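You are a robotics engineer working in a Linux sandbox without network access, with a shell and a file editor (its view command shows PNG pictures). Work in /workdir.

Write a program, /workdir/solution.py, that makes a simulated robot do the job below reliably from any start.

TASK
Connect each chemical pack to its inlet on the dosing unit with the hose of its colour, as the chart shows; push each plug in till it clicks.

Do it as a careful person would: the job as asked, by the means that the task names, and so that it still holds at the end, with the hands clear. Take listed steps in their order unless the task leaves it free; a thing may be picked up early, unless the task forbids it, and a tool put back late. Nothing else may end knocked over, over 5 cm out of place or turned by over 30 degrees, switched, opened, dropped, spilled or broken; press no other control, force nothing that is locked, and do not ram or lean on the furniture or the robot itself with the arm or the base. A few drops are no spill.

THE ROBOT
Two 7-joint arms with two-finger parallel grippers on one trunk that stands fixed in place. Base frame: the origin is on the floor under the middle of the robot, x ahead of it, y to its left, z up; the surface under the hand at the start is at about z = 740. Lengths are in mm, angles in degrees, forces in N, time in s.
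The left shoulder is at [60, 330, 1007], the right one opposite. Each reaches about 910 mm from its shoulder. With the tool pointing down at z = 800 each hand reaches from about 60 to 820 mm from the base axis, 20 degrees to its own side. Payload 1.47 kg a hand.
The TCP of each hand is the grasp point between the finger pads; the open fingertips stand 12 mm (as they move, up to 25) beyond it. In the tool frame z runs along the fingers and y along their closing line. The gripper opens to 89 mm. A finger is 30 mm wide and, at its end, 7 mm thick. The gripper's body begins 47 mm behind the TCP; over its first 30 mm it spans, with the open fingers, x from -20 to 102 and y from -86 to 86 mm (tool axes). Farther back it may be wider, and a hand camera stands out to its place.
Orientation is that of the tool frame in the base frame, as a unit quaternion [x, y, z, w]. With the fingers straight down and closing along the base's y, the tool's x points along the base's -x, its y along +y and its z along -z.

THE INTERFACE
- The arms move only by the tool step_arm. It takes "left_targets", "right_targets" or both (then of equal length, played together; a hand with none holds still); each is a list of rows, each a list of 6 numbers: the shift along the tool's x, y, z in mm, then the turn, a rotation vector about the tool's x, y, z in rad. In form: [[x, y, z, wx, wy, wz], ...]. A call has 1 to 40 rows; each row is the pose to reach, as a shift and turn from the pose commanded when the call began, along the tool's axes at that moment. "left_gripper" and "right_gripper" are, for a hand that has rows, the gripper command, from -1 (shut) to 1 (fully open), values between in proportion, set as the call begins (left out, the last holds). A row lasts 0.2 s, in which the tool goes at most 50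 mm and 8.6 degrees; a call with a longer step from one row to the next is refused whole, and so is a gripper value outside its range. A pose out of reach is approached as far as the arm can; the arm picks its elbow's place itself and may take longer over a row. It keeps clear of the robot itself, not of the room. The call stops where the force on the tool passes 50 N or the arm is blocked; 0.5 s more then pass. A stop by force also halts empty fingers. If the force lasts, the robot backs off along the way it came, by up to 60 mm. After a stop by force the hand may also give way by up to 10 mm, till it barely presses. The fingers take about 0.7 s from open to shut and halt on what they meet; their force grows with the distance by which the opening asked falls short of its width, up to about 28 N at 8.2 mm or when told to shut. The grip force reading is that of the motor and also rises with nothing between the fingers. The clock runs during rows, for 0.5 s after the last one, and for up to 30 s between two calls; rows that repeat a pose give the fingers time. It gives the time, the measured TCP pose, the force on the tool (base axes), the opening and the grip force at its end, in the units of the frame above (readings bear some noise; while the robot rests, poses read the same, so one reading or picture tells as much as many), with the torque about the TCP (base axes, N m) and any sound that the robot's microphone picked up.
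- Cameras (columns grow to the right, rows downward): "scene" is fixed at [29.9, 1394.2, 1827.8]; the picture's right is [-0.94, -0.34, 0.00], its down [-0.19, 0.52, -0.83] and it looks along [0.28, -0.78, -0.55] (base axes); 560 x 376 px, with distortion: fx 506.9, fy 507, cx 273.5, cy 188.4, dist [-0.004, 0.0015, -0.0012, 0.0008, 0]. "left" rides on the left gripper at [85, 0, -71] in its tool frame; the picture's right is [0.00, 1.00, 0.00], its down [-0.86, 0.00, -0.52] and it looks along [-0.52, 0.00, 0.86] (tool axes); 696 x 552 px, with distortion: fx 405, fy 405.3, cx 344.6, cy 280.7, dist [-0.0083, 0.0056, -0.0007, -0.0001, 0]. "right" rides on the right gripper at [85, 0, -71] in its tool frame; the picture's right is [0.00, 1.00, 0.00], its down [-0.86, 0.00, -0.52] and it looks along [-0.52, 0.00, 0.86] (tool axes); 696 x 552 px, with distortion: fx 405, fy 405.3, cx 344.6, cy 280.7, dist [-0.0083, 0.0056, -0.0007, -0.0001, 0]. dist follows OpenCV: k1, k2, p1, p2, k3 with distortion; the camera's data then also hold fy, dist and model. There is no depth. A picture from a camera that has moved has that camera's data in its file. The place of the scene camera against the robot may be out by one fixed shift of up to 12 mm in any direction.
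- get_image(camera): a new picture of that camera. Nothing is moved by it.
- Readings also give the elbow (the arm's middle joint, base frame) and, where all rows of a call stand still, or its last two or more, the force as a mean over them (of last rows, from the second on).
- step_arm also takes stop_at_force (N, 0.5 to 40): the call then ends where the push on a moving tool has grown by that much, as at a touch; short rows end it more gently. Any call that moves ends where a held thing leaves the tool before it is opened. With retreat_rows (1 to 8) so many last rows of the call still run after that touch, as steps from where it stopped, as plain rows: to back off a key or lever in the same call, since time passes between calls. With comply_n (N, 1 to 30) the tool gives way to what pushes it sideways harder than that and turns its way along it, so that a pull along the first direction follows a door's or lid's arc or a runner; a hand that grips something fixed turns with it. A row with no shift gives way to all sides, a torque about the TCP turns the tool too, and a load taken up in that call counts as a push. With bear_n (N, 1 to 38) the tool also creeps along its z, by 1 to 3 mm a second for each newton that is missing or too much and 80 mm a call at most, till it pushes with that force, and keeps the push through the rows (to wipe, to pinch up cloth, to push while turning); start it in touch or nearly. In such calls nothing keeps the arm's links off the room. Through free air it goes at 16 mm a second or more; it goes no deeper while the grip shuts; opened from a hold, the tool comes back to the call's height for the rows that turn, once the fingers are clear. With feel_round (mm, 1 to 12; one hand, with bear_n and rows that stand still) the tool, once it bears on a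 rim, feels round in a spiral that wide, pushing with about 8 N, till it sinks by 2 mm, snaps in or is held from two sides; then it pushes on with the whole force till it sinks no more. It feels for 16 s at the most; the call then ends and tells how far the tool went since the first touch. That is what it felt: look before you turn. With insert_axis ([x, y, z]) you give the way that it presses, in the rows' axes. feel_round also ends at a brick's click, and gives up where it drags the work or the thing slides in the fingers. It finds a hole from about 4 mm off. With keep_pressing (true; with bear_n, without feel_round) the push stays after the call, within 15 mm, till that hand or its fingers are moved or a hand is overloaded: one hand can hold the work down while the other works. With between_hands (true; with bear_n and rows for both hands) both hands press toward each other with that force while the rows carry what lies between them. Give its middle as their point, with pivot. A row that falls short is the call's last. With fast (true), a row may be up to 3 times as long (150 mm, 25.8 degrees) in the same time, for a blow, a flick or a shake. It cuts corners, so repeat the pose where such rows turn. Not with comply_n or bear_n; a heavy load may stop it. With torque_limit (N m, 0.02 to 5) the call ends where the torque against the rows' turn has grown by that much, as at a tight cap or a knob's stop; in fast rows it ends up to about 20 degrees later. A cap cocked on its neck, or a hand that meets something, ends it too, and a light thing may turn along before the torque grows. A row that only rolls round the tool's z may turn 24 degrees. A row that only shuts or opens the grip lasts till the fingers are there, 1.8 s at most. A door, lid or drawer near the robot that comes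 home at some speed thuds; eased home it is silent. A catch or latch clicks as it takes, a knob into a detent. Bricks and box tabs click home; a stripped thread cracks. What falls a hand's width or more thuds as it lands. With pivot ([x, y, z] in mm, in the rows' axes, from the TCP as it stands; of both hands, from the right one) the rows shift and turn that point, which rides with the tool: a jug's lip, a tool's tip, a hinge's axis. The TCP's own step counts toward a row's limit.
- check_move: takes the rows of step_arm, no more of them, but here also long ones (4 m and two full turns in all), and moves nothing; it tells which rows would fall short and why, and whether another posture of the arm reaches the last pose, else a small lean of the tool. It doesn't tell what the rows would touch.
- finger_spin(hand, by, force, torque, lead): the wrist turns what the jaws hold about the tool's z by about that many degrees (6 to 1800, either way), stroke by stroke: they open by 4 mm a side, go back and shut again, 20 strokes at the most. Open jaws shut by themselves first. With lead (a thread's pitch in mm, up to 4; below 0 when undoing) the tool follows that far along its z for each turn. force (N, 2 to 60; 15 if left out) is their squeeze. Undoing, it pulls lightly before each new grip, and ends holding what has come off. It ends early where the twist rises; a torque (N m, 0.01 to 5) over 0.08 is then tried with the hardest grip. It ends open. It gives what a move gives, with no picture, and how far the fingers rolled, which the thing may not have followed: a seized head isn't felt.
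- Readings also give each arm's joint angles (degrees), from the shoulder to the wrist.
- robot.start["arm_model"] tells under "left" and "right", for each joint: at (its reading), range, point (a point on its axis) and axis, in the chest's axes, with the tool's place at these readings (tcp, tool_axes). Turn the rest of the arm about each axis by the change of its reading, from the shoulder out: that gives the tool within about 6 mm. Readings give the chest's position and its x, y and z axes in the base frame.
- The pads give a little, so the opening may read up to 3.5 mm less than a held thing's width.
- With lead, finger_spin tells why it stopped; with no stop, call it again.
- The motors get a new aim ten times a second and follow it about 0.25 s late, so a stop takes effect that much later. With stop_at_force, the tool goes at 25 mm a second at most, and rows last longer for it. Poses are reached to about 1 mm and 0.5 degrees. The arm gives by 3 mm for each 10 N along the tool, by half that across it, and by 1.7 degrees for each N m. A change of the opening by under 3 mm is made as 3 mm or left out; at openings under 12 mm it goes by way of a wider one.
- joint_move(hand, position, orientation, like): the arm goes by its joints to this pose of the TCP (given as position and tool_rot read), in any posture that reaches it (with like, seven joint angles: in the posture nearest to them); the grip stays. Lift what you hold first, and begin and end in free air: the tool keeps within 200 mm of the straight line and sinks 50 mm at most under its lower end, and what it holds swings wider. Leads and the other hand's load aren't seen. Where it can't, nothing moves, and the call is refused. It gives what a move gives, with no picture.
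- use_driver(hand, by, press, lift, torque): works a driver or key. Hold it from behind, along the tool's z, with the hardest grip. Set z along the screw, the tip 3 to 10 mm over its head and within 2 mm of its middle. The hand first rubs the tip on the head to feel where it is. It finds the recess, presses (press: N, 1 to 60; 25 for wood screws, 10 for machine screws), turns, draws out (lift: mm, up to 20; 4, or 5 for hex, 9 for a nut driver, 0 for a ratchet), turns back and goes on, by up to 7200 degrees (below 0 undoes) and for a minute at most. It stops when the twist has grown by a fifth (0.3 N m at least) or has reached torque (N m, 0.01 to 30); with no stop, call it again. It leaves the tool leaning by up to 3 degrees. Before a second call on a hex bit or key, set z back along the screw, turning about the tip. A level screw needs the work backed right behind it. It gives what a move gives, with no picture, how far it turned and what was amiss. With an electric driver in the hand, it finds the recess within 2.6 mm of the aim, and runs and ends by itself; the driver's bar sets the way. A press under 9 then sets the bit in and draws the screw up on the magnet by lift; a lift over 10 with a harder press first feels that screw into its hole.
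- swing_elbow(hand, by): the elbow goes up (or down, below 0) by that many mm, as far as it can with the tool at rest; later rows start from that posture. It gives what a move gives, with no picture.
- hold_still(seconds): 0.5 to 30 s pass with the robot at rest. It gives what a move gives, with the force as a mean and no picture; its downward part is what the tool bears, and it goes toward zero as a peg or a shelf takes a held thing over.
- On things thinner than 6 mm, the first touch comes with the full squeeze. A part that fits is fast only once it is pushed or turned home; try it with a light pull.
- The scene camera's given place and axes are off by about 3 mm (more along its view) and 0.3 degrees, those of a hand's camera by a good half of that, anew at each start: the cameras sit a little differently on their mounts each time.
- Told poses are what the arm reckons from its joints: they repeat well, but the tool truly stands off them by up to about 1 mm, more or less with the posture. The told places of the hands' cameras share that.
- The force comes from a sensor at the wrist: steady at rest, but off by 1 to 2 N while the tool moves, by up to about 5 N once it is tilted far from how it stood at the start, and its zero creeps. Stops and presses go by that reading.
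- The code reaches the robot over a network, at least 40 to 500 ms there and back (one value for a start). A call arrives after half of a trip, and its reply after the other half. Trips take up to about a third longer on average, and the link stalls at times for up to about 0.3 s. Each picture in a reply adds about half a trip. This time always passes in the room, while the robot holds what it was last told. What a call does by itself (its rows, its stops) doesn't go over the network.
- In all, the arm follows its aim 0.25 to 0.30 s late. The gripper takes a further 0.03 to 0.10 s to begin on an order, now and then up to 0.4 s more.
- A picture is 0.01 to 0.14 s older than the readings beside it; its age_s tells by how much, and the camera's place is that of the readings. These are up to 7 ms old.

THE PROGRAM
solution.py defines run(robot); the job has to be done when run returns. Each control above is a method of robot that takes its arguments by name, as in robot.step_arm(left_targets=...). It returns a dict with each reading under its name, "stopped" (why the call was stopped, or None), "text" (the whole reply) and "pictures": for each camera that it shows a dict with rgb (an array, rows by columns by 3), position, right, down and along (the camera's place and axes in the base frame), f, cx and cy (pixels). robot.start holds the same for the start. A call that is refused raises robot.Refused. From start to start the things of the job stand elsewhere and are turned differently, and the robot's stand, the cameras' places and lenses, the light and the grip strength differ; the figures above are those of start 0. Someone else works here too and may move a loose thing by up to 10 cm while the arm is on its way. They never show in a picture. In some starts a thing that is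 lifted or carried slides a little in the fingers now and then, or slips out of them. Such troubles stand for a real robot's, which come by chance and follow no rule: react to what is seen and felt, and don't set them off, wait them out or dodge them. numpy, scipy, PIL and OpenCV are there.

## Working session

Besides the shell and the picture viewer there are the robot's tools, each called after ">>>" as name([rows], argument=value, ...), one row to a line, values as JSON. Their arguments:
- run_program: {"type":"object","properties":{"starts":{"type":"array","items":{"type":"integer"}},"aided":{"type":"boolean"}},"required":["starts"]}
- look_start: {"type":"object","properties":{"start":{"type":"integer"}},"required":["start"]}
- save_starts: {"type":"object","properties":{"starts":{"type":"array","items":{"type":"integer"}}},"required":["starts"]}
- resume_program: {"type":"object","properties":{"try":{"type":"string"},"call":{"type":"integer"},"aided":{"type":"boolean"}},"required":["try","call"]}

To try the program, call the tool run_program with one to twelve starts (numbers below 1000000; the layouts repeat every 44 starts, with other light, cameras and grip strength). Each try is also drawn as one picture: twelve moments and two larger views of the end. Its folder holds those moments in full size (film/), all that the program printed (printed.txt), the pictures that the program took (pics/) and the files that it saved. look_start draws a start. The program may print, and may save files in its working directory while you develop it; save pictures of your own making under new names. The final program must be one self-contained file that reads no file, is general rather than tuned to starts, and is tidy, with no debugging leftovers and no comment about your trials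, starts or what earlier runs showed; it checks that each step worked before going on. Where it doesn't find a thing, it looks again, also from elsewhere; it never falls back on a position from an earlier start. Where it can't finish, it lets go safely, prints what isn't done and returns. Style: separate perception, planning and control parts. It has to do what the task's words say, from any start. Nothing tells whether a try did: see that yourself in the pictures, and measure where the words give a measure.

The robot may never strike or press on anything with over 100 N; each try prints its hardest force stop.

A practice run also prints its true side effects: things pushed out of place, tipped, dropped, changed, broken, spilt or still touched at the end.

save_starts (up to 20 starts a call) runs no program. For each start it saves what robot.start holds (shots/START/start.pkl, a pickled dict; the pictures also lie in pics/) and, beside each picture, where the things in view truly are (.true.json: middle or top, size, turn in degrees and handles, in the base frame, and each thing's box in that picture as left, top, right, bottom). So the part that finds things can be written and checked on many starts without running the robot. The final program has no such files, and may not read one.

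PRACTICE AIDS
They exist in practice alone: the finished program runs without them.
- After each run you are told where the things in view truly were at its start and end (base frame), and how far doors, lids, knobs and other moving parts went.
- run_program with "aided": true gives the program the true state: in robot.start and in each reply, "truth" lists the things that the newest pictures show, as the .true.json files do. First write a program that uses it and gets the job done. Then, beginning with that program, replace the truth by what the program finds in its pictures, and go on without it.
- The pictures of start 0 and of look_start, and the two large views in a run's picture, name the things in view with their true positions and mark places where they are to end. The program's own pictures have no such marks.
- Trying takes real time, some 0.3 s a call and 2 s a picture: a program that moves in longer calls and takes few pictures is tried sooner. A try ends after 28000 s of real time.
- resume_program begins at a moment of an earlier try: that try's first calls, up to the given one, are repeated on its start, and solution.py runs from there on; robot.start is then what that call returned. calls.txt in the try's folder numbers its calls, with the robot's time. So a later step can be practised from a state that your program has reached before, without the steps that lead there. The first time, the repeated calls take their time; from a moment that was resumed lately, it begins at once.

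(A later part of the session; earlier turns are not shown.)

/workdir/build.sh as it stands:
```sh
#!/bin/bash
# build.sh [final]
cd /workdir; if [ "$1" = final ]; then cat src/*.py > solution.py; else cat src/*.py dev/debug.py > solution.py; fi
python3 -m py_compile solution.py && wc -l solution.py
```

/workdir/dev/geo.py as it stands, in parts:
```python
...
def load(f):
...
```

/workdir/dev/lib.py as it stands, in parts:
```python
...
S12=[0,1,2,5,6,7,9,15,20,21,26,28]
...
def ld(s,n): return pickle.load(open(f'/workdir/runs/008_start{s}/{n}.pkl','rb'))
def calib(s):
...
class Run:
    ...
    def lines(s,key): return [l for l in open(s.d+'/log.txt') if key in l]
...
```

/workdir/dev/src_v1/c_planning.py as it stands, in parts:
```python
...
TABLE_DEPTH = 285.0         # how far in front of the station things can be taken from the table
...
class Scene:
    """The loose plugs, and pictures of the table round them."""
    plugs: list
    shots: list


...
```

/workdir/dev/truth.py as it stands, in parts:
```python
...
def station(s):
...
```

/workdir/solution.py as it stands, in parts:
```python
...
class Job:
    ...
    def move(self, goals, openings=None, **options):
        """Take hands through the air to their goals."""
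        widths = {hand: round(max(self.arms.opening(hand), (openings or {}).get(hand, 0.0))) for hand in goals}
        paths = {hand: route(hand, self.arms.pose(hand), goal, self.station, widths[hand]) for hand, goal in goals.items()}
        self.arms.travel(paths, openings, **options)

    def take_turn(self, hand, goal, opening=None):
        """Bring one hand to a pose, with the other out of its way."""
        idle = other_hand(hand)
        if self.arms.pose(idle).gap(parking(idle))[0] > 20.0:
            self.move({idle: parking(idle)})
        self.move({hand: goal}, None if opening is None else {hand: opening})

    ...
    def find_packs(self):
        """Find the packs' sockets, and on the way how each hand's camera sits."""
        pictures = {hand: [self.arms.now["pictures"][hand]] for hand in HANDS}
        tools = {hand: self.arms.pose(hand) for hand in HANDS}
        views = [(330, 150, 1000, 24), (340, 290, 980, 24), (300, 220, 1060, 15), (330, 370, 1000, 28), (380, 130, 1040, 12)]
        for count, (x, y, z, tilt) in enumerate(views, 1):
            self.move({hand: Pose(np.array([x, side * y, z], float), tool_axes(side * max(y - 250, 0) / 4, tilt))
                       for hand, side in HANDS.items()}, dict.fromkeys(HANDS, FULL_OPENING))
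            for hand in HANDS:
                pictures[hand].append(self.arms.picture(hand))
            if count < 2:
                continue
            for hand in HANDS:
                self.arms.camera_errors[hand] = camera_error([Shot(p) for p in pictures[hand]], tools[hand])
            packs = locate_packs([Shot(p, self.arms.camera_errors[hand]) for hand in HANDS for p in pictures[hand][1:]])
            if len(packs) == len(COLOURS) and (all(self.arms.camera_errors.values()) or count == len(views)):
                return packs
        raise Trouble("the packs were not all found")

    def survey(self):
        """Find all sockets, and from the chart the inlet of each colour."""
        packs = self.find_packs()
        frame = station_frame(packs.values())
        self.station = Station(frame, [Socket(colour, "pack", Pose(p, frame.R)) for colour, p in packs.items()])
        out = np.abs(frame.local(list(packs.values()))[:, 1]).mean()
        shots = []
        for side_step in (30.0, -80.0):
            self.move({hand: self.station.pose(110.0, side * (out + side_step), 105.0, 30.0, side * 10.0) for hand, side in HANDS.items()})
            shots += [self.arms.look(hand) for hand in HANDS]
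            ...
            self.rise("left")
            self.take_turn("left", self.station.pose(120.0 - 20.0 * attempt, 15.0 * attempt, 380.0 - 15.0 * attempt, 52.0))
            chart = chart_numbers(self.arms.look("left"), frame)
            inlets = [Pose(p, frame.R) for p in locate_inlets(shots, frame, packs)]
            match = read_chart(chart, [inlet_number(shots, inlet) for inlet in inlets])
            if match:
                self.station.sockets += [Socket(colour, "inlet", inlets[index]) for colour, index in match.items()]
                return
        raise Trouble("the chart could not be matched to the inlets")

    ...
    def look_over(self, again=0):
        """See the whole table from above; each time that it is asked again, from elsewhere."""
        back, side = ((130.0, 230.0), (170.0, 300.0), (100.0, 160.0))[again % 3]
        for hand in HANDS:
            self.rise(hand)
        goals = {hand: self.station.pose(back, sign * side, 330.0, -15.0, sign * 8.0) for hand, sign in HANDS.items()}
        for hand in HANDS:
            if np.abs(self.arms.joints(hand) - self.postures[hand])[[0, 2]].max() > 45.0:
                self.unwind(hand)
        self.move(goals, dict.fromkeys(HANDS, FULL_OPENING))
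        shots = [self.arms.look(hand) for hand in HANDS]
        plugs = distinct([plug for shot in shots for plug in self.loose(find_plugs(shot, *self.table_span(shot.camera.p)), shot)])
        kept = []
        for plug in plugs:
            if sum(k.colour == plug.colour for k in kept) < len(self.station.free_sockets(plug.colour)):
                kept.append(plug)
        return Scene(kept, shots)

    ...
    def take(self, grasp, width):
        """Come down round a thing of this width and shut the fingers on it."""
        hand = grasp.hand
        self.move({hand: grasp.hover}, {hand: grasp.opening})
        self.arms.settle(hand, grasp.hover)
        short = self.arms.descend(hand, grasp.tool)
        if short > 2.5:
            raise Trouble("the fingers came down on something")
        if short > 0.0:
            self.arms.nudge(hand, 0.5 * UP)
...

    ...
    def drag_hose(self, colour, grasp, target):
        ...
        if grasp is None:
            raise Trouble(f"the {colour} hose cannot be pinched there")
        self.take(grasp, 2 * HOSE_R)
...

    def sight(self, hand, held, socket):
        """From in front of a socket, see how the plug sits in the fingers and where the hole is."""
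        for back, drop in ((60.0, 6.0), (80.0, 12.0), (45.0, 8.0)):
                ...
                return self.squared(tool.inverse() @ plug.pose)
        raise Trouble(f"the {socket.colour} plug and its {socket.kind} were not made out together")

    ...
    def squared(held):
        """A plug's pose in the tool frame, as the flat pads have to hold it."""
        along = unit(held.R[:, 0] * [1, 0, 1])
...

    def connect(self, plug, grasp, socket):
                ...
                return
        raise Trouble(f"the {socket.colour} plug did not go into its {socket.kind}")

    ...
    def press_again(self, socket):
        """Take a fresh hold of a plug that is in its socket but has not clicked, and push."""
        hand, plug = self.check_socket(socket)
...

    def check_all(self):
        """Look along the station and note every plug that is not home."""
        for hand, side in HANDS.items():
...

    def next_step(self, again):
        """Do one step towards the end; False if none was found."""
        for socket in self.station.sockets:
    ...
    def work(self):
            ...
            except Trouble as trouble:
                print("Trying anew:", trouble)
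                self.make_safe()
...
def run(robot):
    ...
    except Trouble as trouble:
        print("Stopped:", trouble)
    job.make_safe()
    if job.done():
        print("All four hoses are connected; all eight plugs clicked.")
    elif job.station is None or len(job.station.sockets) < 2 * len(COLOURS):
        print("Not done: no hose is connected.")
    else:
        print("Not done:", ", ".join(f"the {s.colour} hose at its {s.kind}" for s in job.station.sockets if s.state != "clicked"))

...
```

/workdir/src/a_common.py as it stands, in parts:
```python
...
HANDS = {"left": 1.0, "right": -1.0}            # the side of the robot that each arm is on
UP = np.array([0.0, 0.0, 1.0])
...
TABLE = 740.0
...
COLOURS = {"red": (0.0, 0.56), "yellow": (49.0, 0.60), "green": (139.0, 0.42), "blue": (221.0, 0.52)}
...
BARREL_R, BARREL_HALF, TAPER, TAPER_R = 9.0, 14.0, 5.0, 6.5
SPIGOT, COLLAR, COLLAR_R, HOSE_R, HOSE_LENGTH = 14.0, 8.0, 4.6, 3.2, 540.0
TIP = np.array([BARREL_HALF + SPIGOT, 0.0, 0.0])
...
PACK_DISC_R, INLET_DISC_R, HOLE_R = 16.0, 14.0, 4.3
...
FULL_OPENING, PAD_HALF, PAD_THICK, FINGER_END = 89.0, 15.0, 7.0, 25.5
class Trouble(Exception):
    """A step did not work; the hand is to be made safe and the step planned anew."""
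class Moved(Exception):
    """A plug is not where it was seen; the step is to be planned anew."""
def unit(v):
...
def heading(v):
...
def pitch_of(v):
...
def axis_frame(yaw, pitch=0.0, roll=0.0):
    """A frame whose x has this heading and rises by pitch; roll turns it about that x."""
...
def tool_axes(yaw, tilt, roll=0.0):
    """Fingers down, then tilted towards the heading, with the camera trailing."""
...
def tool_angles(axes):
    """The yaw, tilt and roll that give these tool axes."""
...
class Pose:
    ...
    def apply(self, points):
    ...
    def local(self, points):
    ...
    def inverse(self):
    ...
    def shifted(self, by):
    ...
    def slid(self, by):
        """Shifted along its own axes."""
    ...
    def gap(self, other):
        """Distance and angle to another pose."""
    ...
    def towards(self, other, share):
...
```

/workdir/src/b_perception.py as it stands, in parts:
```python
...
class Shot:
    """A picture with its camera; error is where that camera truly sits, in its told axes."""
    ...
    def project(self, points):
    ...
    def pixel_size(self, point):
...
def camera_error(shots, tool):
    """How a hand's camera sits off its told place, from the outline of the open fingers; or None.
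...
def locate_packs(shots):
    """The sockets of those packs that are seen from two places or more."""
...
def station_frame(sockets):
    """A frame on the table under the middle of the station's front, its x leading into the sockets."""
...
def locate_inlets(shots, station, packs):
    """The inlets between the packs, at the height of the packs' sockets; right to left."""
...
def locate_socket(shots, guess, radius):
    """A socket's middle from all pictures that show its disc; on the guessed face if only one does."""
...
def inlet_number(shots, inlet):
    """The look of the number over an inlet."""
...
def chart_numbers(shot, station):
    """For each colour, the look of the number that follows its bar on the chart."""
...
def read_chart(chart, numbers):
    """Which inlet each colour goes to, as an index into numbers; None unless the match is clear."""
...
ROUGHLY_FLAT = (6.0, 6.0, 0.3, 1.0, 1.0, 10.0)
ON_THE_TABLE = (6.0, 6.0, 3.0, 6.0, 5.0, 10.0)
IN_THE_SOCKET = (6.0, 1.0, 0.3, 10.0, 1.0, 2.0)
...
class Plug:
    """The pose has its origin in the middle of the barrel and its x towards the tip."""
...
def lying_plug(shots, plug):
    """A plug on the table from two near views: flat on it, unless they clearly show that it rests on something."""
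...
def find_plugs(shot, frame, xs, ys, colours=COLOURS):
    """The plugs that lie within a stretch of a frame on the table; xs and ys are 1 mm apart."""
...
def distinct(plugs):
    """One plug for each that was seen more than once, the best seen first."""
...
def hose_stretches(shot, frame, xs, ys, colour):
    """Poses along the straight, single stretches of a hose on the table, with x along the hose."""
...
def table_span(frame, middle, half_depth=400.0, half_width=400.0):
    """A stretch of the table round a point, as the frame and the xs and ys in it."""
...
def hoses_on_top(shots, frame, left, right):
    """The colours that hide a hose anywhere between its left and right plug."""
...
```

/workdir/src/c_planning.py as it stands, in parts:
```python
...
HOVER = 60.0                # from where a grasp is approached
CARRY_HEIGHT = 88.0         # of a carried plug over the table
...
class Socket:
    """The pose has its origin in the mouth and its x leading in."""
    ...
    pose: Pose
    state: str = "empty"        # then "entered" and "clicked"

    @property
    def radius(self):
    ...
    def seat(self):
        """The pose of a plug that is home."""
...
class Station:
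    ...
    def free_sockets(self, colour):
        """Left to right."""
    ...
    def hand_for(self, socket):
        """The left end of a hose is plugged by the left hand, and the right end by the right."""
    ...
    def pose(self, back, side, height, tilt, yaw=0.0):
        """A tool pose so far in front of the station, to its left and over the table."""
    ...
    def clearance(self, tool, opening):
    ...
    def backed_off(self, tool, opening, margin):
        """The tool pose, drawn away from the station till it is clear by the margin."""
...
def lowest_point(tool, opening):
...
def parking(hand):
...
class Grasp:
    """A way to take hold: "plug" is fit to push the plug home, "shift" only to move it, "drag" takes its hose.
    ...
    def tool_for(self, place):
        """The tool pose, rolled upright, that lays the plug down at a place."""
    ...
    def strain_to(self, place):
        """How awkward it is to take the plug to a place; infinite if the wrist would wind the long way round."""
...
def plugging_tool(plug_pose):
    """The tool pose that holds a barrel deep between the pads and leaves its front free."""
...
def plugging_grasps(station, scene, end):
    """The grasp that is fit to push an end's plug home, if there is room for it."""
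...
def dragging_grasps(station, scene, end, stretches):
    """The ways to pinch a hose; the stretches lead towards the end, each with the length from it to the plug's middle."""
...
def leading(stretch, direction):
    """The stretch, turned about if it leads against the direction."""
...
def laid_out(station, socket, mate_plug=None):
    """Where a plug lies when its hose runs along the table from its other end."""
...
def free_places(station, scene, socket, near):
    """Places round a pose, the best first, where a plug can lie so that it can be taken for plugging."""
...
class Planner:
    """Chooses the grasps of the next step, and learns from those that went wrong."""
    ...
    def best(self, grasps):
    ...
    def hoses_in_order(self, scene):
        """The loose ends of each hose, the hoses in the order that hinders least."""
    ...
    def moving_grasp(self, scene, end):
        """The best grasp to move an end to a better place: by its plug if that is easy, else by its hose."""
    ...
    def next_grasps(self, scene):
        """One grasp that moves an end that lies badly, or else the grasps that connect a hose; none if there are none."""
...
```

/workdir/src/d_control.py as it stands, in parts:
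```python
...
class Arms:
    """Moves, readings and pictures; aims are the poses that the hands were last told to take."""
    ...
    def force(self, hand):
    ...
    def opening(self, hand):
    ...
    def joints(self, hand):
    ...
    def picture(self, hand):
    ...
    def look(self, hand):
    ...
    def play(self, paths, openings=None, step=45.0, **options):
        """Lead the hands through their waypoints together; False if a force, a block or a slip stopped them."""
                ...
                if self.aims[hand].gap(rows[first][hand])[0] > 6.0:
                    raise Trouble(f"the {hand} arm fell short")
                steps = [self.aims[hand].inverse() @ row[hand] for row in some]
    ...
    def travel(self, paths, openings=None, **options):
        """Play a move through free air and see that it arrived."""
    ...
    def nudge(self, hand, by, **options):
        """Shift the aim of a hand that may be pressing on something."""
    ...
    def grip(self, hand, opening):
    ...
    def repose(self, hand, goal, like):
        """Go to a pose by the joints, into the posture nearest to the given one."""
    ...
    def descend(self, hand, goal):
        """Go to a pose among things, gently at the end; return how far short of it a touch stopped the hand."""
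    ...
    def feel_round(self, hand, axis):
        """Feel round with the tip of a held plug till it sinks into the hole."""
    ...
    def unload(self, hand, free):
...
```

```bash
cd /workdir; cat > src/e_job.py <<'E'


# ======================================================================================
# The job
# ======================================================================================

MOST_STEPS = 40
SNAG = 12.0         # the pull at which a carried hose is taken to be caught on something


@dataclass
class Hold:
    """A plug in a hand: its socket, its pose in the tool frame, and where it was picked up."""
    hand: str
    socket: Socket
    held: Pose
    origin: Pose
    free: np.ndarray = None     # the force reading just before its tip touched

    def tool(self, plug_pose):
        return plug_pose @ self.held.inverse()

    def before(self, back, drop=0.0):
        """The tool pose that has the tip so far before the socket's mouth and below it."""
        return self.tool(self.socket.pose.slid([-back, 0.0, -drop] - TIP))


def between_pads(held):
    """A plug's pose in the tool frame, as the flat pads have to hold it."""
    along = unit(held.R[:, 0] * [1, 0, 1])
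    return Pose(held.p * [1, 0, 1], np.column_stack([along, [0, 1, 0], np.cross(along, [0, 1, 0])]))


def aloft(plug_pose):
    """A plug's pose at carrying height."""
    return Pose(np.r_[plug_pose.p[:2], TABLE + CARRY_HEIGHT], plug_pose.R)


class Job:
    def __init__(self, robot):
        self.arms = Arms(robot)
        self.postures = {hand: self.arms.joints(hand) for hand in HANDS}
        self.station = self.planner = self.scene = None
        self.holds = {}

    # ----------------------------------------------------------------------- moving about

    def routes(self, goals, starts=None, openings=None):
        widths = {hand: round(max(self.arms.opening(hand), (openings or {}).get(hand, 0.0))) for hand in goals}
        return routes(starts or self.arms.aims, goals, self.station, widths)

    def move(self, goals, opening=None, **options):
        """Take hands through the air to their goals."""
        openings = {} if opening is None else dict.fromkeys(goals, opening)
        self.arms.travel(self.routes(goals, openings=openings), openings, **options)

    def take_turn(self, hand, goal, opening=None):
        """Bring one hand to a pose, with the other out of its way."""
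        idle = next(other for other in HANDS if other != hand)
        if idle not in self.holds and HANDS[hand] * (goal.p - self.arms.pose(idle).p)[1] < 400.0:
            self.rise(idle)
            if self.arms.pose(idle).gap(parking(idle))[0] > 20.0:
                self.move({idle: parking(idle)})
        self.move({hand: goal}, opening)

    def rise(self, *hands):
        """Go up over everything on the table."""
        goals = {hand: Pose(np.r_[tool.p[:2], TABLE + 290.0], tool.R)
                 for hand, tool in self.arms.aims.items() if hand in hands and tool.p[2] < TABLE + 260.0}
        if self.station:
            goals = {hand: self.station.backed_off(goal, FULL_OPENING, 30.0) for hand, goal in goals.items()}
        if goals:
            self.arms.play(self.routes(goals))

    def unwind(self, hand):
        """Bring an arm back into the posture that it began in."""
        self.rise(hand)
        home = Pose(np.array([350.0, 230.0 * HANDS[hand], 1120.0]), tool_axes(0.0, 0.0))
        self.arms.repose(hand, home, self.postures[hand])

    # ----------------------------------------------------------------------- the survey

    def find_packs(self):
        """Find the packs' sockets, and on the way how each hand's camera sits."""
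        pictures = {hand: [self.arms.now["pictures"][hand]] for hand in HANDS}
        tools = {hand: self.arms.pose(hand) for hand in HANDS}
        views = [(330, 150, 1000, 24), (340, 290, 980, 24), (300, 220, 1060, 15), (330, 370, 1000, 28), (380, 130, 1040, 12)]
        for count, (x, y, z, tilt) in enumerate(views, 1):
            self.move({hand: Pose(np.array([x, side * y, z], float), tool_axes(side * max(y - 250, 0) / 4, tilt))
                       for hand, side in HANDS.items()}, FULL_OPENING)
            for hand in HANDS:
                pictures[hand].append(self.arms.picture(hand))
            if count < 2:
                continue
            for hand in HANDS:
                self.arms.camera_errors[hand] = camera_error([Shot(p) for p in pictures[hand]], tools[hand])
            packs = locate_packs([Shot(p, self.arms.camera_errors[hand]) for hand in HANDS for p in pictures[hand][1:]])
            if len(packs) == len(COLOURS) and (all(self.arms.camera_errors.values()) or count == len(views)):
                return packs
        raise Trouble("the packs were not all found")

    def survey(self):
        """Find all sockets, and from the chart the inlet of each colour."""
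        packs = self.find_packs()
        frame = station_frame(packs.values())
        self.station = Station(frame, [Socket(colour, "pack", Pose(p, frame.R)) for colour, p in packs.items()])
        out = np.abs(frame.local(list(packs.values()))[:, 1]).mean()
        shots = []
        for side_step in (30.0, -80.0):
            self.move({hand: self.station.pose(110.0, side * (out + side_step), 105.0, 30.0, side * 10.0) for hand, side in HANDS.items()})
            shots += [self.arms.look(hand) for hand in HANDS]
        for colour, point in packs.items():
            near = [shot for shot in shots if abs(frame.local(shot.camera.p)[1] - frame.local(point)[1]) < 200.0]
            found = locate_socket(near, Pose(point, frame.R), PACK_DISC_R)
            packs[colour] = point if found is None else found
        frame = station_frame(packs.values())
        self.station = Station(frame, [Socket(colour, "pack", Pose(p, frame.R)) for colour, p in packs.items()])
        shots = []
        for attempt, (back, side, height) in enumerate(((115.0, 50.0, 100.0), (150.0, 30.0, 115.0), (90.0, 70.0, 95.0))):
            for sign in (1.0, -1.0):
                self.take_turn("left", self.station.pose(back, sign * side, height, 32.0))
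                shots.append(self.arms.look("left"))
            self.rise("left")
            self.take_turn("left", self.station.pose(120.0 - 20.0 * attempt, 15.0 * attempt, 380.0 - 15.0 * attempt, 52.0))
            chart = chart_numbers(self.arms.look("left"), frame)
            inlets = [Pose(p, frame.R) for p in locate_inlets(shots, frame, packs)]
            match = read_chart(chart, [inlet_number(shots, inlet) for inlet in inlets])
            if match:
                self.station.sockets += [Socket(colour, "inlet", inlets[index]) for colour, index in match.items()]
                self.planner = Planner(self.station)
                return
        raise Trouble("the chart could not be matched to the inlets")

    # ----------------------------------------------------------------------- looking at the table

    def loose_plugs(self, shot, middle, reach=400.0):
        """The plugs that a picture shows on the table round a point."""
        seats = [s for s in self.station.sockets if s.state != "empty"]

        def seated(plug):
            return any(np.linalg.norm(shot.project(s.seat.p) - shot.project(plug.pose.p)) * shot.pixel_size(s.seat.p) < 16.0
                       for s in seats if s.colour == plug.colour)

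        colours = [colour for colour in COLOURS if self.station.free_sockets(colour)]
        plugs = find_plugs(shot, *table_span(self.station.frame, middle, reach, reach), colours)
        return [plug for plug in plugs if self.station.back(plug.pose.p) < TABLE_DEPTH - 2.0 and not seated(plug)]

    def look_over(self, again):
        """See the whole table from above; each time that it is asked again, from elsewhere."""
        back, side = ((130.0, 230.0), (150.0, 340.0), (100.0, 160.0))[again % 3]
        self.rise(*HANDS)
        for hand in HANDS:
            if np.abs(self.arms.joints(hand) - self.postures[hand])[[0, 2]].max() > 45.0:
                self.unwind(hand)
        self.move({hand: self.station.pose(back, sign * side, 330.0, -15.0, sign * 8.0) for hand, sign in HANDS.items()}, FULL_OPENING)
        shots, plugs = [self.arms.look(hand) for hand in HANDS], []
        for plug in distinct([plug for shot in shots for plug in self.loose_plugs(shot, shot.camera.p)]):
            if sum(p.colour == plug.colour for p in plugs) < len(self.station.free_sockets(plug.colour)):
                plugs.append(plug)
        return Scene(plugs, shots)

    def look_down(self, grasp, height, aside):
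        """A picture from over what a grasp is to take, and so far aside from the station."""
        over = Pose(grasp.thing.p + height * UP, tool_axes(tool_angles(grasp.tool.R)[0], -12.0)).slid([-25.0, 0.0, 0.0])
        self.take_turn(grasp.hand, self.station.backed_off(over.shifted(-aside * self.station.frame.R[:, 0]), 30, 15.0), grasp.opening)
        shot = self.arms.look(grasp.hand)
        return Scene(self.loose_plugs(shot, grasp.thing.p, 140.0), [shot])

    def inspect_plug(self, grasp):
        """Look at a plug from close by, in two views; return the grasp that suits it as it lies now."""
        hand, end, colour = grasp.hand, grasp.end, grasp.end.socket.colour
        options = plugging_grasps if grasp.kind == "plug" else shifting_grasps
        for height, aside in ((125.0, 30.0), (150.0, 55.0)):
            scene = self.look_down(grasp, height, aside)
            plug = min((p for p in scene.plugs if p.colour == colour), key=lambda p: p.pose.gap(grasp.thing)[0], default=None)
            if plug is None:
                continue
            if plug.pose.gap(grasp.thing)[0] > 25.0 or plug.pose.R[:, 0] @ grasp.thing.R[:, 0] < 0.75:
                raise Moved()
            end.plug = plug
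            grasp = self.planner.best(g for g in options(self.station, scene, end) if g.hand == hand) or grasp
            self.move({hand: grasp.hover})
            scene.shots.append(self.arms.look(hand))
            fitted = lying_plug(scene.shots, plug)
            if fitted.quality > 0.5:
                plug.pose = fitted.pose
                grasp = self.planner.best(g for g in options(self.station, scene, end) if g.hand == hand)
                if grasp is None:
                    raise Trouble(f"the {colour} plug is hemmed in")
                return grasp
        raise Trouble(f"the {colour} plug was not made out")

    def inspect_hose(self, grasp):
        """Look at a hose from close by; return the grasp that suits it as it lies now."""
        colour, along = grasp.end.socket.colour, grasp.thing.R[:, 0]
        scene = self.look_down(grasp, 110.0, 0.0)
        stretches = hose_stretches(scene.shots[0], *table_span(self.station.frame, grasp.thing.p, 70.0, 70.0), colour)
        stretches = [(leading(s, along), grasp.beyond - grasp.thing.local(s.p)[0]) for s in stretches if s.gap(grasp.thing)[0] < 40.0]
        found = self.planner.best(g for g in dragging_grasps(self.station, scene, grasp.end, stretches) if g.hand == grasp.hand)
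        if found is None:
            raise Trouble(f"the {colour} hose cannot be pinched there")
        return found

    # ----------------------------------------------------------------------- taking hold and letting go

    def take(self, grasp):
        """Come down round a plug or a hose and shut the fingers on it."""
        hand = grasp.hand
        self.move({hand: grasp.hover}, grasp.opening)
        short = self.arms.descend(hand, grasp.tool)
        if short > 2.5:
            raise Trouble("the fingers came down on something")
        if short > 0.0:
            self.arms.nudge(hand, 0.7 * UP)
        self.arms.grip(hand, 0.0)
        if not self.arms.holds(hand, grasp.width):
            raise Trouble(f"the fingers shut to {self.arms.opening(hand):.1f} mm, not on {grasp.width:.0f}")

    def let_go(self, hand):
        self.arms.grip(hand, 28.0)
        self.arms.play({hand: [self.arms.aims[hand].slid([0.0, 0.0, -HOVER])]}, step=12.0)
        self.holds.pop(hand, None)

    def lay_down(self, hand):
        """Set whatever a hand holds on the table under it, and draw back."""
        tool = self.arms.aims[hand]
        if self.arms.asked[hand] == 0.0 and self.arms.opening(hand) > 3.0 and lowest_point(tool, 18) > 4.0:
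            self.arms.descend(hand, tool.shifted((2.0 - lowest_point(tool, 18)) * UP))
        if self.arms.asked[hand] == 0.0 or lowest_point(self.arms.aims[hand], 18) < 50.0:
            self.let_go(hand)

    def relocate(self, grasp):
        """Move an end of a hose to where its plug can be taken for plugging."""
        grasp = self.inspect_hose(grasp) if grasp.kind == "drag" else self.inspect_plug(grasp)
        hand, end = grasp.hand, grasp.end
        places = free_places(self.station, self.scene, end.socket, end.rest)
        place = next((p for p in places if grasp.strain_to(p) < 15.0 and self.station.clearance(grasp.tool_for(p), 24) > 5.0), None)
        if place is None:
            raise Trouble(f"there is no room to lay the {end.socket.colour} plug down")
        self.take(grasp)
        down = grasp.tool_for(place)
        up, over = self.arms.aims[hand].slid([0.0, 0.0, -28.0]), down.shifted(max(28.0, 0.5 * grasp.beyond) * UP)
        raised = Pose(np.r_[up.towards(over, min(grasp.beyond / 900.0, 0.4)).p[:2], max(over.p[2], up.p[2])], up.R)
        self.arms.travel({hand: [up, raised] + self.routes({hand: over}, {hand: raised})[hand]}, stop_at_force=SNAG)
        self.arms.descend(hand, down)
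        self.let_go(hand)

    # ----------------------------------------------------------------------- connecting a hose

    def pick_up(self, grasp):
        grasp = self.inspect_plug(grasp)
        self.take(grasp)
        held = between_pads(self.arms.pose(grasp.hand).inverse() @ grasp.thing)
        self.holds[grasp.hand] = Hold(grasp.hand, grasp.end.socket, held, grasp.thing)

    def carry(self, goals):
        """Lift the held plugs, with a little slack in their hose, and take them over these poses."""
        ups = {hand: hold.tool(aloft((self.arms.aims[hand] @ hold.held).slid([-10.0, 0.0, 0.0]))) for hand, hold in self.holds.items()}
        paths = self.routes({hand: hold.tool(aloft(goals[hand])) for hand, hold in self.holds.items()}, ups)
        self.arms.travel({hand: [ups[hand]] + path for hand, path in paths.items()}, stop_at_force=SNAG)

    def check_holds(self):
        for hold in self.holds.values():
            if hold.socket.state == "empty" and not self.arms.holds(hold.hand, 2 * BARREL_R):
                raise Trouble(f"the {hold.socket.colour} plug slipped from the {hold.hand} hand")

    def sight(self, hold):
        """From in front of a socket, see how the plug sits in the fingers and where the hole is."""
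        hand, socket = hold.hand, hold.socket
        for back, drop, search in ((60.0, 10.0, 9.0), (80.0, 14.0, 16.0), (48.0, 15.0, 16.0)):
            self.move({hand: hold.before(back, drop)}, stop_at_force=SNAG)
            self.check_holds()
            shot, tool = self.arms.look(hand), self.arms.pose(hand)
            plug, hole = held_plug(shot, socket.colour, tool @ hold.held), find_socket(shot, socket.pose, socket.radius, search)
            if plug is not None and hole is not None:
                socket.pose, hold.held = Pose(hole, socket.pose.R), between_pads(tool.inverse() @ plug)
                if self.station.clearance(hold.before(-SPIGOT), 18) < -4.0 or tool_angles(hold.before(0.0).R)[1] > 45.0:
                    raise Trouble(f"the {socket.colour} plug has slid too far in the fingers")
                return
        raise Trouble(f"the {socket.colour} plug and its {socket.kind} were not made out together")

    def depth(self, hold):
        """How far the tip of a held plug is in its socket."""
        return float(hold.socket.pose.local((self.arms.pose(hold.hand) @ hold.held).apply(TIP))[0])

    def push(self, hold, depth, most):
        """Push a held plug so deep into its socket, with at most this force; return whether it got there or clicked."""
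        if self.arms.push(hold.hand, hold.before(-depth), hold.socket.pose.R[:, 0], hold.held.apply(TIP), hold.free, most):
            hold.socket.state = "clicked"
        return hold.socket.state == "clicked" or self.depth(hold) > depth - 0.5

    def withdraw(self, hold):
        """Draw a held plug out of its socket and back from it."""
        hold.socket.state = "empty"
        self.arms.travel({hold.hand: [self.arms.aims[hold.hand].shifted(-(self.depth(hold) + 45.0) * hold.socket.pose.R[:, 0])]},
                         step=4.0, stop_at_force=25.0)

    def enter(self, hold):
        """Put the tip of a held plug so far into its socket that it stays there."""
        hand, socket = hold.hand, hold.socket
        for attempt in range(3):
            if attempt:
                self.withdraw(hold)
                self.sight(hold)
            self.arms.travel({hand: [hold.before(15.0), hold.before(3.0)]}, stop_at_force=SNAG)
            self.check_holds()
            hold.free = self.arms.force(hand)
            self.arms.play({hand: [hold.before(-7.0)]}, step=1.5, stop_at_force=6.0)
            if not self.push(hold, 7.0, 14.0):
                self.arms.unload(hand, hold.free)
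                self.arms.feel_round(hand, socket.pose.R[:, 0])
                if not self.push(hold, 7.0, 16.0):
                    continue
            if socket.state == "empty":
                socket.state = "entered"
            return
        raise Trouble(f"the {socket.colour} plug did not go into its {socket.kind}")

    def press_home(self, hold):
        """Push a plug that has entered its socket till it clicks, and let go of it."""
        if hold.socket.state != "clicked" and self.arms.holds(hold.hand, 2 * BARREL_R):
            others = Station(self.station.frame, [s if s is not hold.socket else Socket(s.colour, s.kind, s.pose) for s in self.station.sockets])
            self.push(hold, SPIGOT + min(others.clearance(hold.before(-SPIGOT), 18), 3.0), 30.0)
        self.arms.unload(hold.hand, hold.free)
        self.let_go(hold.hand)

    def connect(self):
        """Carry the held plugs to their sockets, enter them all, and only then push them home."""
        holds = list(self.holds.values())
        self.carry({hold.hand: hold.socket.pose.slid([-70.0, 0.0, 0.0] - TIP) for hold in holds})
        self.move({hold.hand: hold.before(60.0, 10.0) for hold in holds}, stop_at_force=SNAG)
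        for step in (self.sight, self.enter, self.press_home):
            for hold in holds:
                step(hold)

    def bring_back(self):
        """Take the held plugs away from the sockets, to where their hose lies quietly on the table."""
        for hold in self.holds.values():
            if self.depth(hold) > -44.0 and self.arms.pose(hold.hand).gap(hold.before(0.0))[0] < 50.0:
                self.withdraw(hold)
        goals = {hand: hold.origin for hand, hold in self.holds.items()}
        if all((self.arms.pose(hand) @ hold.held).gap(hold.origin)[0] < 10.0 for hand, hold in self.holds.items()):
            return
        if len(goals) == 1:
            (hand, hold), = self.holds.items()
            goals[hand] = next(free_places(self.station, self.scene, hold.socket, laid_out(self.station, hold.socket)), hold.origin)
        for hold in self.holds.values():
            hold.held = plugging_tool(hold.origin).inverse() @ hold.origin
        self.carry(goals)

    # ----------------------------------------------------------------------- checking

    def check_socket(self, socket):
        """The plug in a socket, as seen from close by; or None."""
        hand = self.station.hand_for(socket)
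        for aside in (0.0, 25.0):
            view = self.station.backed_off(plugging_tool(socket.seat).shifted([0.0, aside, 70.0]), 28, 15.0)
            self.take_turn(hand, view, 28.0)
            shot = self.arms.look(hand)
            plug = max((fit_plug([shot], socket.colour, socket.seat.slid([-out, 0.0, 0.0]), IN_THE_SOCKET) for out in (0.0, 5.0)),
                       key=lambda p: p.quality)
            if plug.quality > 0.4:
                return plug
        return None

    def press_again(self, socket):
        """Take a fresh hold of a plug that is in its socket but has not clicked, and push."""
        hand, plug = self.station.hand_for(socket), self.check_socket(socket)
        if plug is None:
            socket.state = "empty"
            return
        out = -socket.seat.local(plug.pose.p)[0]
        tool = plugging_tool(socket.seat.slid([-out - 2.0, 0.0, 0.0]))
        self.move({hand: tool.slid([0.0, 0.0, -HOVER])})
        if self.arms.descend(hand, tool) > 2.5:
            raise Trouble("the fingers came down on something")
        free = self.arms.force(hand)
        self.arms.grip(hand, 0.0)
        self.holds[hand] = Hold(hand, socket, tool.inverse() @ socket.seat.slid([-out, 0.0, 0.0]), socket.seat, free)
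        self.press_home(self.holds[hand])
        if out < 1.2:
            socket.state = "clicked"

    def check_all(self):
        """Look along the station and note every plug that is not home."""
        for hand, side in HANDS.items():
            own = [s for s in self.station.sockets if side * self.station.y(s) > 0]
            for kind in ("pack", "inlet"):
                group = [s for s in own if s.kind == kind]
                middle = np.mean([self.station.y(s) for s in group])
                self.take_turn(hand, self.station.pose(75.0, middle, 165.0, 8.0, side * 8.0), FULL_OPENING)
                shot = self.arms.look(hand)
                for socket in group:
                    plug = fit_plug([shot], socket.colour, socket.seat, IN_THE_SOCKET)
                    if plug.quality < 0.4 or socket.seat.local(plug.pose.p)[0] < -3.0:
                        socket.state = "entered"
            self.rise(hand)

    # ----------------------------------------------------------------------- the whole job

    def next_step(self, again):
        """Do one step towards the end; False if none was found."""
        for socket in self.station.sockets:
            if socket.state == "entered" and socket.presses < 3:
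                socket.presses += 1
                self.press_again(socket)
                return True
        self.scene = self.look_over(again)
        grasps = self.planner.next_grasps(self.scene)
        if grasps and grasps[0].kind != "plug":
            self.planner.setbacks += grasps
            self.relocate(grasps[0])
        elif grasps:
            for grasp in grasps:
                try:
                    self.pick_up(grasp)
                except Trouble:
                    self.planner.setbacks.append(grasp)
                    raise
            self.connect()
        return bool(grasps)

    def make_safe(self):
        """Lay down what the hands hold, and take them clear of everything."""
        for hand, hold in list(self.holds.items()):
            if hold.socket.state == "clicked" or not self.arms.holds(hand, 2 * BARREL_R):
                with suppress(Trouble):
                    self.let_go(hand)
        with suppress(Trouble):
            self.rise(*(hand for hand in HANDS if self.holds and hand not in self.holds))
            if self.holds:
                self.bring_back()
        for hand in HANDS:
            with suppress(Trouble):
                self.lay_down(hand)
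        self.holds.clear()
        with suppress(Trouble):
            self.rise(*HANDS)

    def done(self):
        return self.planner is not None and all(socket.state == "clicked" for socket in self.station.sockets)

    def work(self):
        self.survey()
        idle = 0
        for _ in range(MOST_STEPS):
            try:
                if self.done():
                    self.check_all()
                    if self.done():
                        return
                idle = 0 if self.next_step(idle) else idle + 1
                if idle > 3:
                    return
            except Moved:
                self.make_safe()
            except Trouble as trouble:
                print("Trying anew:", trouble)
                self.make_safe()
                if "fell short" in str(trouble):
                    for hand in HANDS:
                        with suppress(Trouble):
                            self.unwind(hand)


def run(robot):
    job = Job(robot)
    try:
        job.work()
    except Trouble as trouble:
        print("Stopped:", trouble)
    job.make_safe()
    if job.done():
        print("All four hoses are connected; all eight plugs clicked.")
    elif job.planner is None:
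        print("Not done: no hose is connected.")
    else:
        print("Not done:", ", ".join(f"the {s.colour} hose at its {s.kind}" for s in job.station.sockets if s.state != "clicked"))
E
python3 - <<'E'
p='/workdir/src/c_planning.py'; s=open(p).read()
s=s.replace('''    state: str = "empty"        # then "entered" and "clicked"
''','''    state: str = "empty"        # then "entered" and "clicked"
    presses: int = 0            # how often its plug was taken anew to be pushed home
''')
open(p,'w').write(s)
E
cat > dev/debug.py <<'E'


# ---- development hooks (not in the final program)
import pickle as _pk, time as _time, traceback as _tb, os as _os
MOST_STEPS = 16
_LOG = open("log.txt", "w"); _T0 = _time.time(); _STATE = {"n": 0}
def _fmt(v):
    if isinstance(v, Pose): return "P(%s|%s)" % (" ".join("%.1f" % x for x in v.p), " ".join("%.1f" % x for x in (tool_angles(v.R) if v.R[2, 2] < 0 else Rotation.from_matrix(v.R).as_euler("ZYX", degrees=True))))
    if isinstance(v, Plug): return "Plug(%s %s q%.2f)" % (v.colour, _fmt(v.pose), v.quality)
    if isinstance(v, Grasp): return "Grasp(%s %s %s %s c%.1f b%.0f)" % (v.kind, v.end.socket.colour, v.hand, _fmt(v.tool), v.cost, v.beyond)
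    if isinstance(v, Hold): return "Hold(%s %s %s)" % (v.hand, _fmt(v.socket), _fmt(v.held))
    if isinstance(v, End): return "%s" % v.socket.colour[0]
    if isinstance(v, Socket): return "%s-%s@%s:%s" % (v.colour, v.kind, _fmt(v.pose.p), v.state)
    if isinstance(v, Scene): return "Scene(%s)" % " ".join("%s:%.0f,%.0f/%.0f" % (p.colour[0], p.pose.p[0], p.pose.p[1], heading(p.pose.R[:, 0])) for p in v.plugs)
    if isinstance(v, np.ndarray): return "[" + " ".join("%.1f" % x for x in v.ravel()[:8]) + "]"
    if isinstance(v, float): return "%.2f" % v
    if isinstance(v, (list, tuple)): return "(" + ", ".join(_fmt(x) for x in v[:9]) + ")"
    if isinstance(v, dict): return "{" + ", ".join("%s:%s" % (k, _fmt(x)) for k, x in v.items()) + "}"
    if isinstance(v, (Job, Arms, Shot, Station, Planner)): return ""
    return str(v)
def _log(*a):
    _LOG.write("#%d %s\n" % (_STATE["n"], " ".join(_fmt(x) for x in a))); _LOG.flush()
def _wrap(owner, name, args=True, result=True):
    f = owner[name] if isinstance(owner, dict) else getattr(owner, name)
    def g(*a, **k):
        if args: _log(">", name, [x for x in a if not isinstance(x, (Job, Arms, Scene, Shot, Station, Planner))])
        r = f(*a, **k)
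        if result: _log("<", name, r)
        return r
    if isinstance(owner, dict): owner[name] = g
    else: setattr(owner, name, g)
for _n in ("look_over", "inspect_plug", "inspect_hose", "check_socket", "find_packs"): _wrap(Job, _n, args=False)
for _n in ("next_grasps", "hoses_in_order"): _wrap(Planner, _n, args=False)
for _n in ("connect", "press_again", "check_all", "unwind", "enter", "press_home", "withdraw", "bring_back", "make_safe"): _wrap(Job, _n, result=False)
_wrap(Arms, "descend", args=False); _wrap(Arms, "feel_round", result=False)
for _n in ("read_chart", "camera_error"): _wrap(globals(), _n, args=False)
_push = Job.push
def _push2(self, hold, depth, most):
    r = _push(self, hold, depth, most); _log("< push", hold.socket.state, "depth", self.depth(hold), "F", self.arms.force(hold.hand) - hold.free); return r
Job.push = _push2
_fit = fit_plug
def fit_plug(shots, colour, guess, spread, **k):
    r = _fit(shots, colour, guess, spread, **k)
    if spread is not ROUGHLY_FLAT:
        _log("fit", {ON_THE_TABLE: "table", IN_THE_SOCKET: "socket"}.get(spread), [s.tag for s in shots], r, "delta", guess.inverse() @ r.pose)
    return r
_hp = held_plug
def held_plug(shot, colour, guess):
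    r = _hp(shot, colour, guess); _log("held", shot.tag, colour, None if r is None else guess.inverse() @ r); return r
_fs = find_socket
def find_socket(shot, face, radius, search):
    r = _fs(shot, face, radius, search)
    if search > 8: _log("hole", shot.tag, None if r is None else r - face.p)
    return r
_init = Shot.__init__
def _shot_init(self, picture, error=None):
    _init(self, picture, error); self.tag = picture.get("tag", -1)
Shot.__init__ = _shot_init
_tinit = Trouble.__init__
def _trouble(self, *a):
    _tinit(self, *a); _log("TROUBLE", *a)
Trouble.__init__ = _trouble
Moved.__init__ = lambda self: _log("MOVED")
_call = Arms.call
def _traced(self, control, **a):
    r = _call(self, control, **a); _STATE["n"] += 1
    if control == "get_image":
        p = r["pictures"][a["camera"]]; p["tag"] = _STATE["n"]
        cv2.imwrite("p%03d.png" % _STATE["n"], p["rgb"][..., ::-1])
    else:
        for h in HANDS:
            if h + "_targets" in a or a.get("hand") == h:
                _log("   .", h[0], len(a.get(h + "_targets", [])), self.pose(h), "F", self.force(h), "o%.1f" % self.opening(h), "J", " ".join("%.0f" % j for j in self.joints(h)), "t%.0f/%.0f" % (r["t"], _time.time() - _T0), r["stopped"] or "", r.get("heard") or "")
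        if r.get("heard") and r["heard"] != "snap": _log("HEARD", r["heard"])
    with open("replies.pkl", "ab") as f:
        _pk.dump((control, a, {k: ({c: {q: w for q, w in p.items() if q != "rgb"} for c, p in v.items()} if k == "pictures" else v) for k, v in r.items()}), f)
    return r
Arms.call = _traced
def _dump(job):
    P = lambda p: None if p is None else (p.p.tolist(), p.R.tolist())
    return dict(frame=P(job.station.frame), sockets=[(s.colour, s.kind, P(s.pose), s.state) for s in job.station.sockets],
                errors={h: P(e) for h, e in job.arms.camera_errors.items()}, postures={h: j.tolist() for h, j in job.postures.items()})
_next = Job.next_step
def _next2(self, again):
    open("states.txt", "a").write("%d %r\n" % (_STATE["n"], _dump(self)))
    return _next(self, again)
Job.next_step = _next2
_survey = Job.survey
def _survey2(self):
    d = globals().get("RESUME")
    if not d: return _survey(self)
    P = lambda p: Pose(np.array(p[0]), np.array(p[1]))
    self.station = Station(P(d["frame"]), [Socket(c, k, P(p), st) for c, k, p, st in d["sockets"]]); self.planner = Planner(self.station)
    self.arms.camera_errors = {h: P(e) for h, e in d["errors"].items()}; self.postures = {h: np.array(j) for h, j in d["postures"].items()}
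Job.survey = _survey2
_run = run
def run(robot):
    _pk.dump(robot.start, open("start.pkl", "wb"))
    try: _run(robot)
    except Exception:
        _log(_tb.format_exc()); print(_tb.format_exc()[-700:])
    _log("END"); print("calls", _STATE["n"], "real %.0f s" % (_time.time() - _T0))
E
./build.sh
cat > /tmp/a.py <<'E'
exec(open('/workdir/dev/lib.py').read())
import re
for name in ('009_start6','009_start9'):
    r=Run(name); out=[]
    for l in r.lines('fit hand'):
        n=int(re.search(r'\((\d+)\)',l).group(1)); col=re.search(r'Plug\((\w+)',l).group(1)
        sh=r.shot(n); T=r.tool(n); g=T@Pose(np.array([-2.0,0,25.2]),axis_frame(0,0)@tool_axes(0,24).T)
        t=time.time(); p=held_plug(sh,col,g); d=g.inverse()@p
        out.append('%d:%.1f/%.1f'%(n,d.p[2],pitch_of(d.R[:,0])))
    print(out,time.time()-t)
# planner on the saved layouts
for s in S12:
    F,c=pickle.load(open(f'runs/008_start{s}/Fc.pkl','rb'))[:2]; err=calib(s)
    fr=Pose(np.array([F,c,740.]),np.eye(3))
    S=[Socket(k,'pack',Pose(np.array([F,c+a,790.]),np.eye(3))) for k,a in (('yellow',315),('red',205),('green',-205),('blue',-315))]+[Socket(k,'inlet',Pose(np.array([F,c+a,790.]),np.eye(3))) for k,a in (('yellow',30),('red',-30),('green',90),('blue',-90))]
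    st=Station(fr,S); job=Job.__new__(Job); job.station=st
    shots=[Shot(ld(s,'o_'+h[0])[0],err[h]) for h in HANDS]
    t=time.time()
    sc=Scene(distinct([p for sh in shots for p in job.loose_plugs(sh,sh.camera.p)]),shots); pl=Planner(st)
    H=pl.hoses_in_order(sc); g=pl.next_grasps(sc); t=time.time()-t
    tops={e[0].socket.colour[0]:''.join(x[0] for x in hoses_on_top(shots,fr,e[0].plug,e[1].plug)) for e in H if e[0].plug and e[1].plug}
    bad=[]
    for ends in H:
        for e in ends:
            if not (e.plug and plugging_grasps(st,sc,e)):
                m=pl.moving_grasp(sc,e); bad.append(f"{e.socket.colour[0]}{st.hand_for(e.socket)[0]}:{m and m.kind}{m and round(m.cost)}")
    print(s,len(sc.plugs),''.join(e[0].socket.colour[0] for e in H),tops,bad,[(x.kind,x.end.socket.colour,x.hand) for x in g],'%.1fs'%t)
E
python3 /tmp/a.py
```

```text
1797 solution.py
['62:-0.2/-1.5', '70:-0.2/-1.0', '107:0.2/4.5', '115:0.2/7.0', '136:1.3/2.5', '144:1.3/1.5', '184:0.5/0.5', '219:0.4/0.5', '227:0.0/0.5', '284:0.5/1.0', '292:0.7/1.0', '384:0.7/0.5', '392:0.5/0.5', '447:0.4/1.0', '455:0.9/1.0'] 0.0726308822631836
['84:1.3/0.0', '92:1.1/-0.0', '151:0.2/-0.0', '159:0.9/-1.0', '218:0.6/-0.5', '220:0.2/-0.5', '228:5.1/14.0', '265:0.2/-0.5', '267:0.6/-0.5', '275:0.9/-0.5', '358:1.3/1.0', '366:1.1/1.5', '403:0.6/0.5', '408:0.9/-0.0'] 0.07497811317443848
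0 8 bryg {'b': '', 'r': '', 'y': 'r', 'g': 'ry'} ['rl:drag16', 'yr:drag18', 'gr:shift2'] [('shift', 'green', 'right')] 1.3s
1 8 brgy {'b': '', 'r': 'b', 'g': 'y', 'y': 'g'} ['bl:drag14', 'gl:shift3', 'yl:shift3', 'yr:shift3'] [('shift', 'green', 'left')] 1.0s
2 8 bryg {'b': '', 'r': '', 'y': '', 'g': ''} ['yl:shift0', 'gl:shift3'] [('shift', 'yellow', 'left')] 0.8s
5 7 bgyr {'b': '', 'g': '', 'r': 'y'} ['yr:drag16', 'rl:shift1'] [('shift', 'red', 'left')] 1.0s
6 8 brgy {'b': '', 'r': '', 'g': '', 'y': 'g'} ['rr:shift0', 'gl:shift1', 'yr:drag21'] [('shift', 'red', 'right')] 1.0s
7 8 byrg {'b': '', 'y': '', 'r': 'y', 'g': ''} ['rl:shift2', 'gr:shift2'] [('shift', 'red', 'left')] 0.8s
9 8 byrg {'b': '', 'y': '', 'r': '', 'g': ''} ['rl:shift1', 'gl:shift2', 'gr:shift2'] [('shift', 'red', 'left')] 0.8s
15 8 bygr {'b': '', 'y': '', 'g': '', 'r': 'g'} ['gr:shift1', 'rl:shift1'] [('shift', 'green', 'right')] 0.8s
20 8 bgry {'b': '', 'g': '', 'r': '', 'y': 'rg'} ['rr:shift2', 'yl:drag21'] [('shift', 'red', 'right')] 1.1s
21 8 bryg {'b': '', 'r': 'y', 'y': 'r', 'g': ''} ['rr:shift2', 'yl:shift0', 'yr:drag20', 'gl:NoneNone', 'gr:shift1'] [('shift', 'yellow', 'left')] 1.7s
26 8 rbyg {'r': '', 'b': '', 'y': 'b', 'g': 'b'} ['br:drag15', 'yl:shift2', 'yr:shift2', 'gl:drag26', 'gr:shift1'] [('shift', 'yellow', 'right')] 1.3s
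28 8 bygr {'b': 'y', 'y': '', 'g': 'r', 'r': 'g'} ['yl:shift0', 'gl:drag24', 'rl:drag19', 'rr:shift0'] [('shift', 'yellow', 'left')] 1.3s
```

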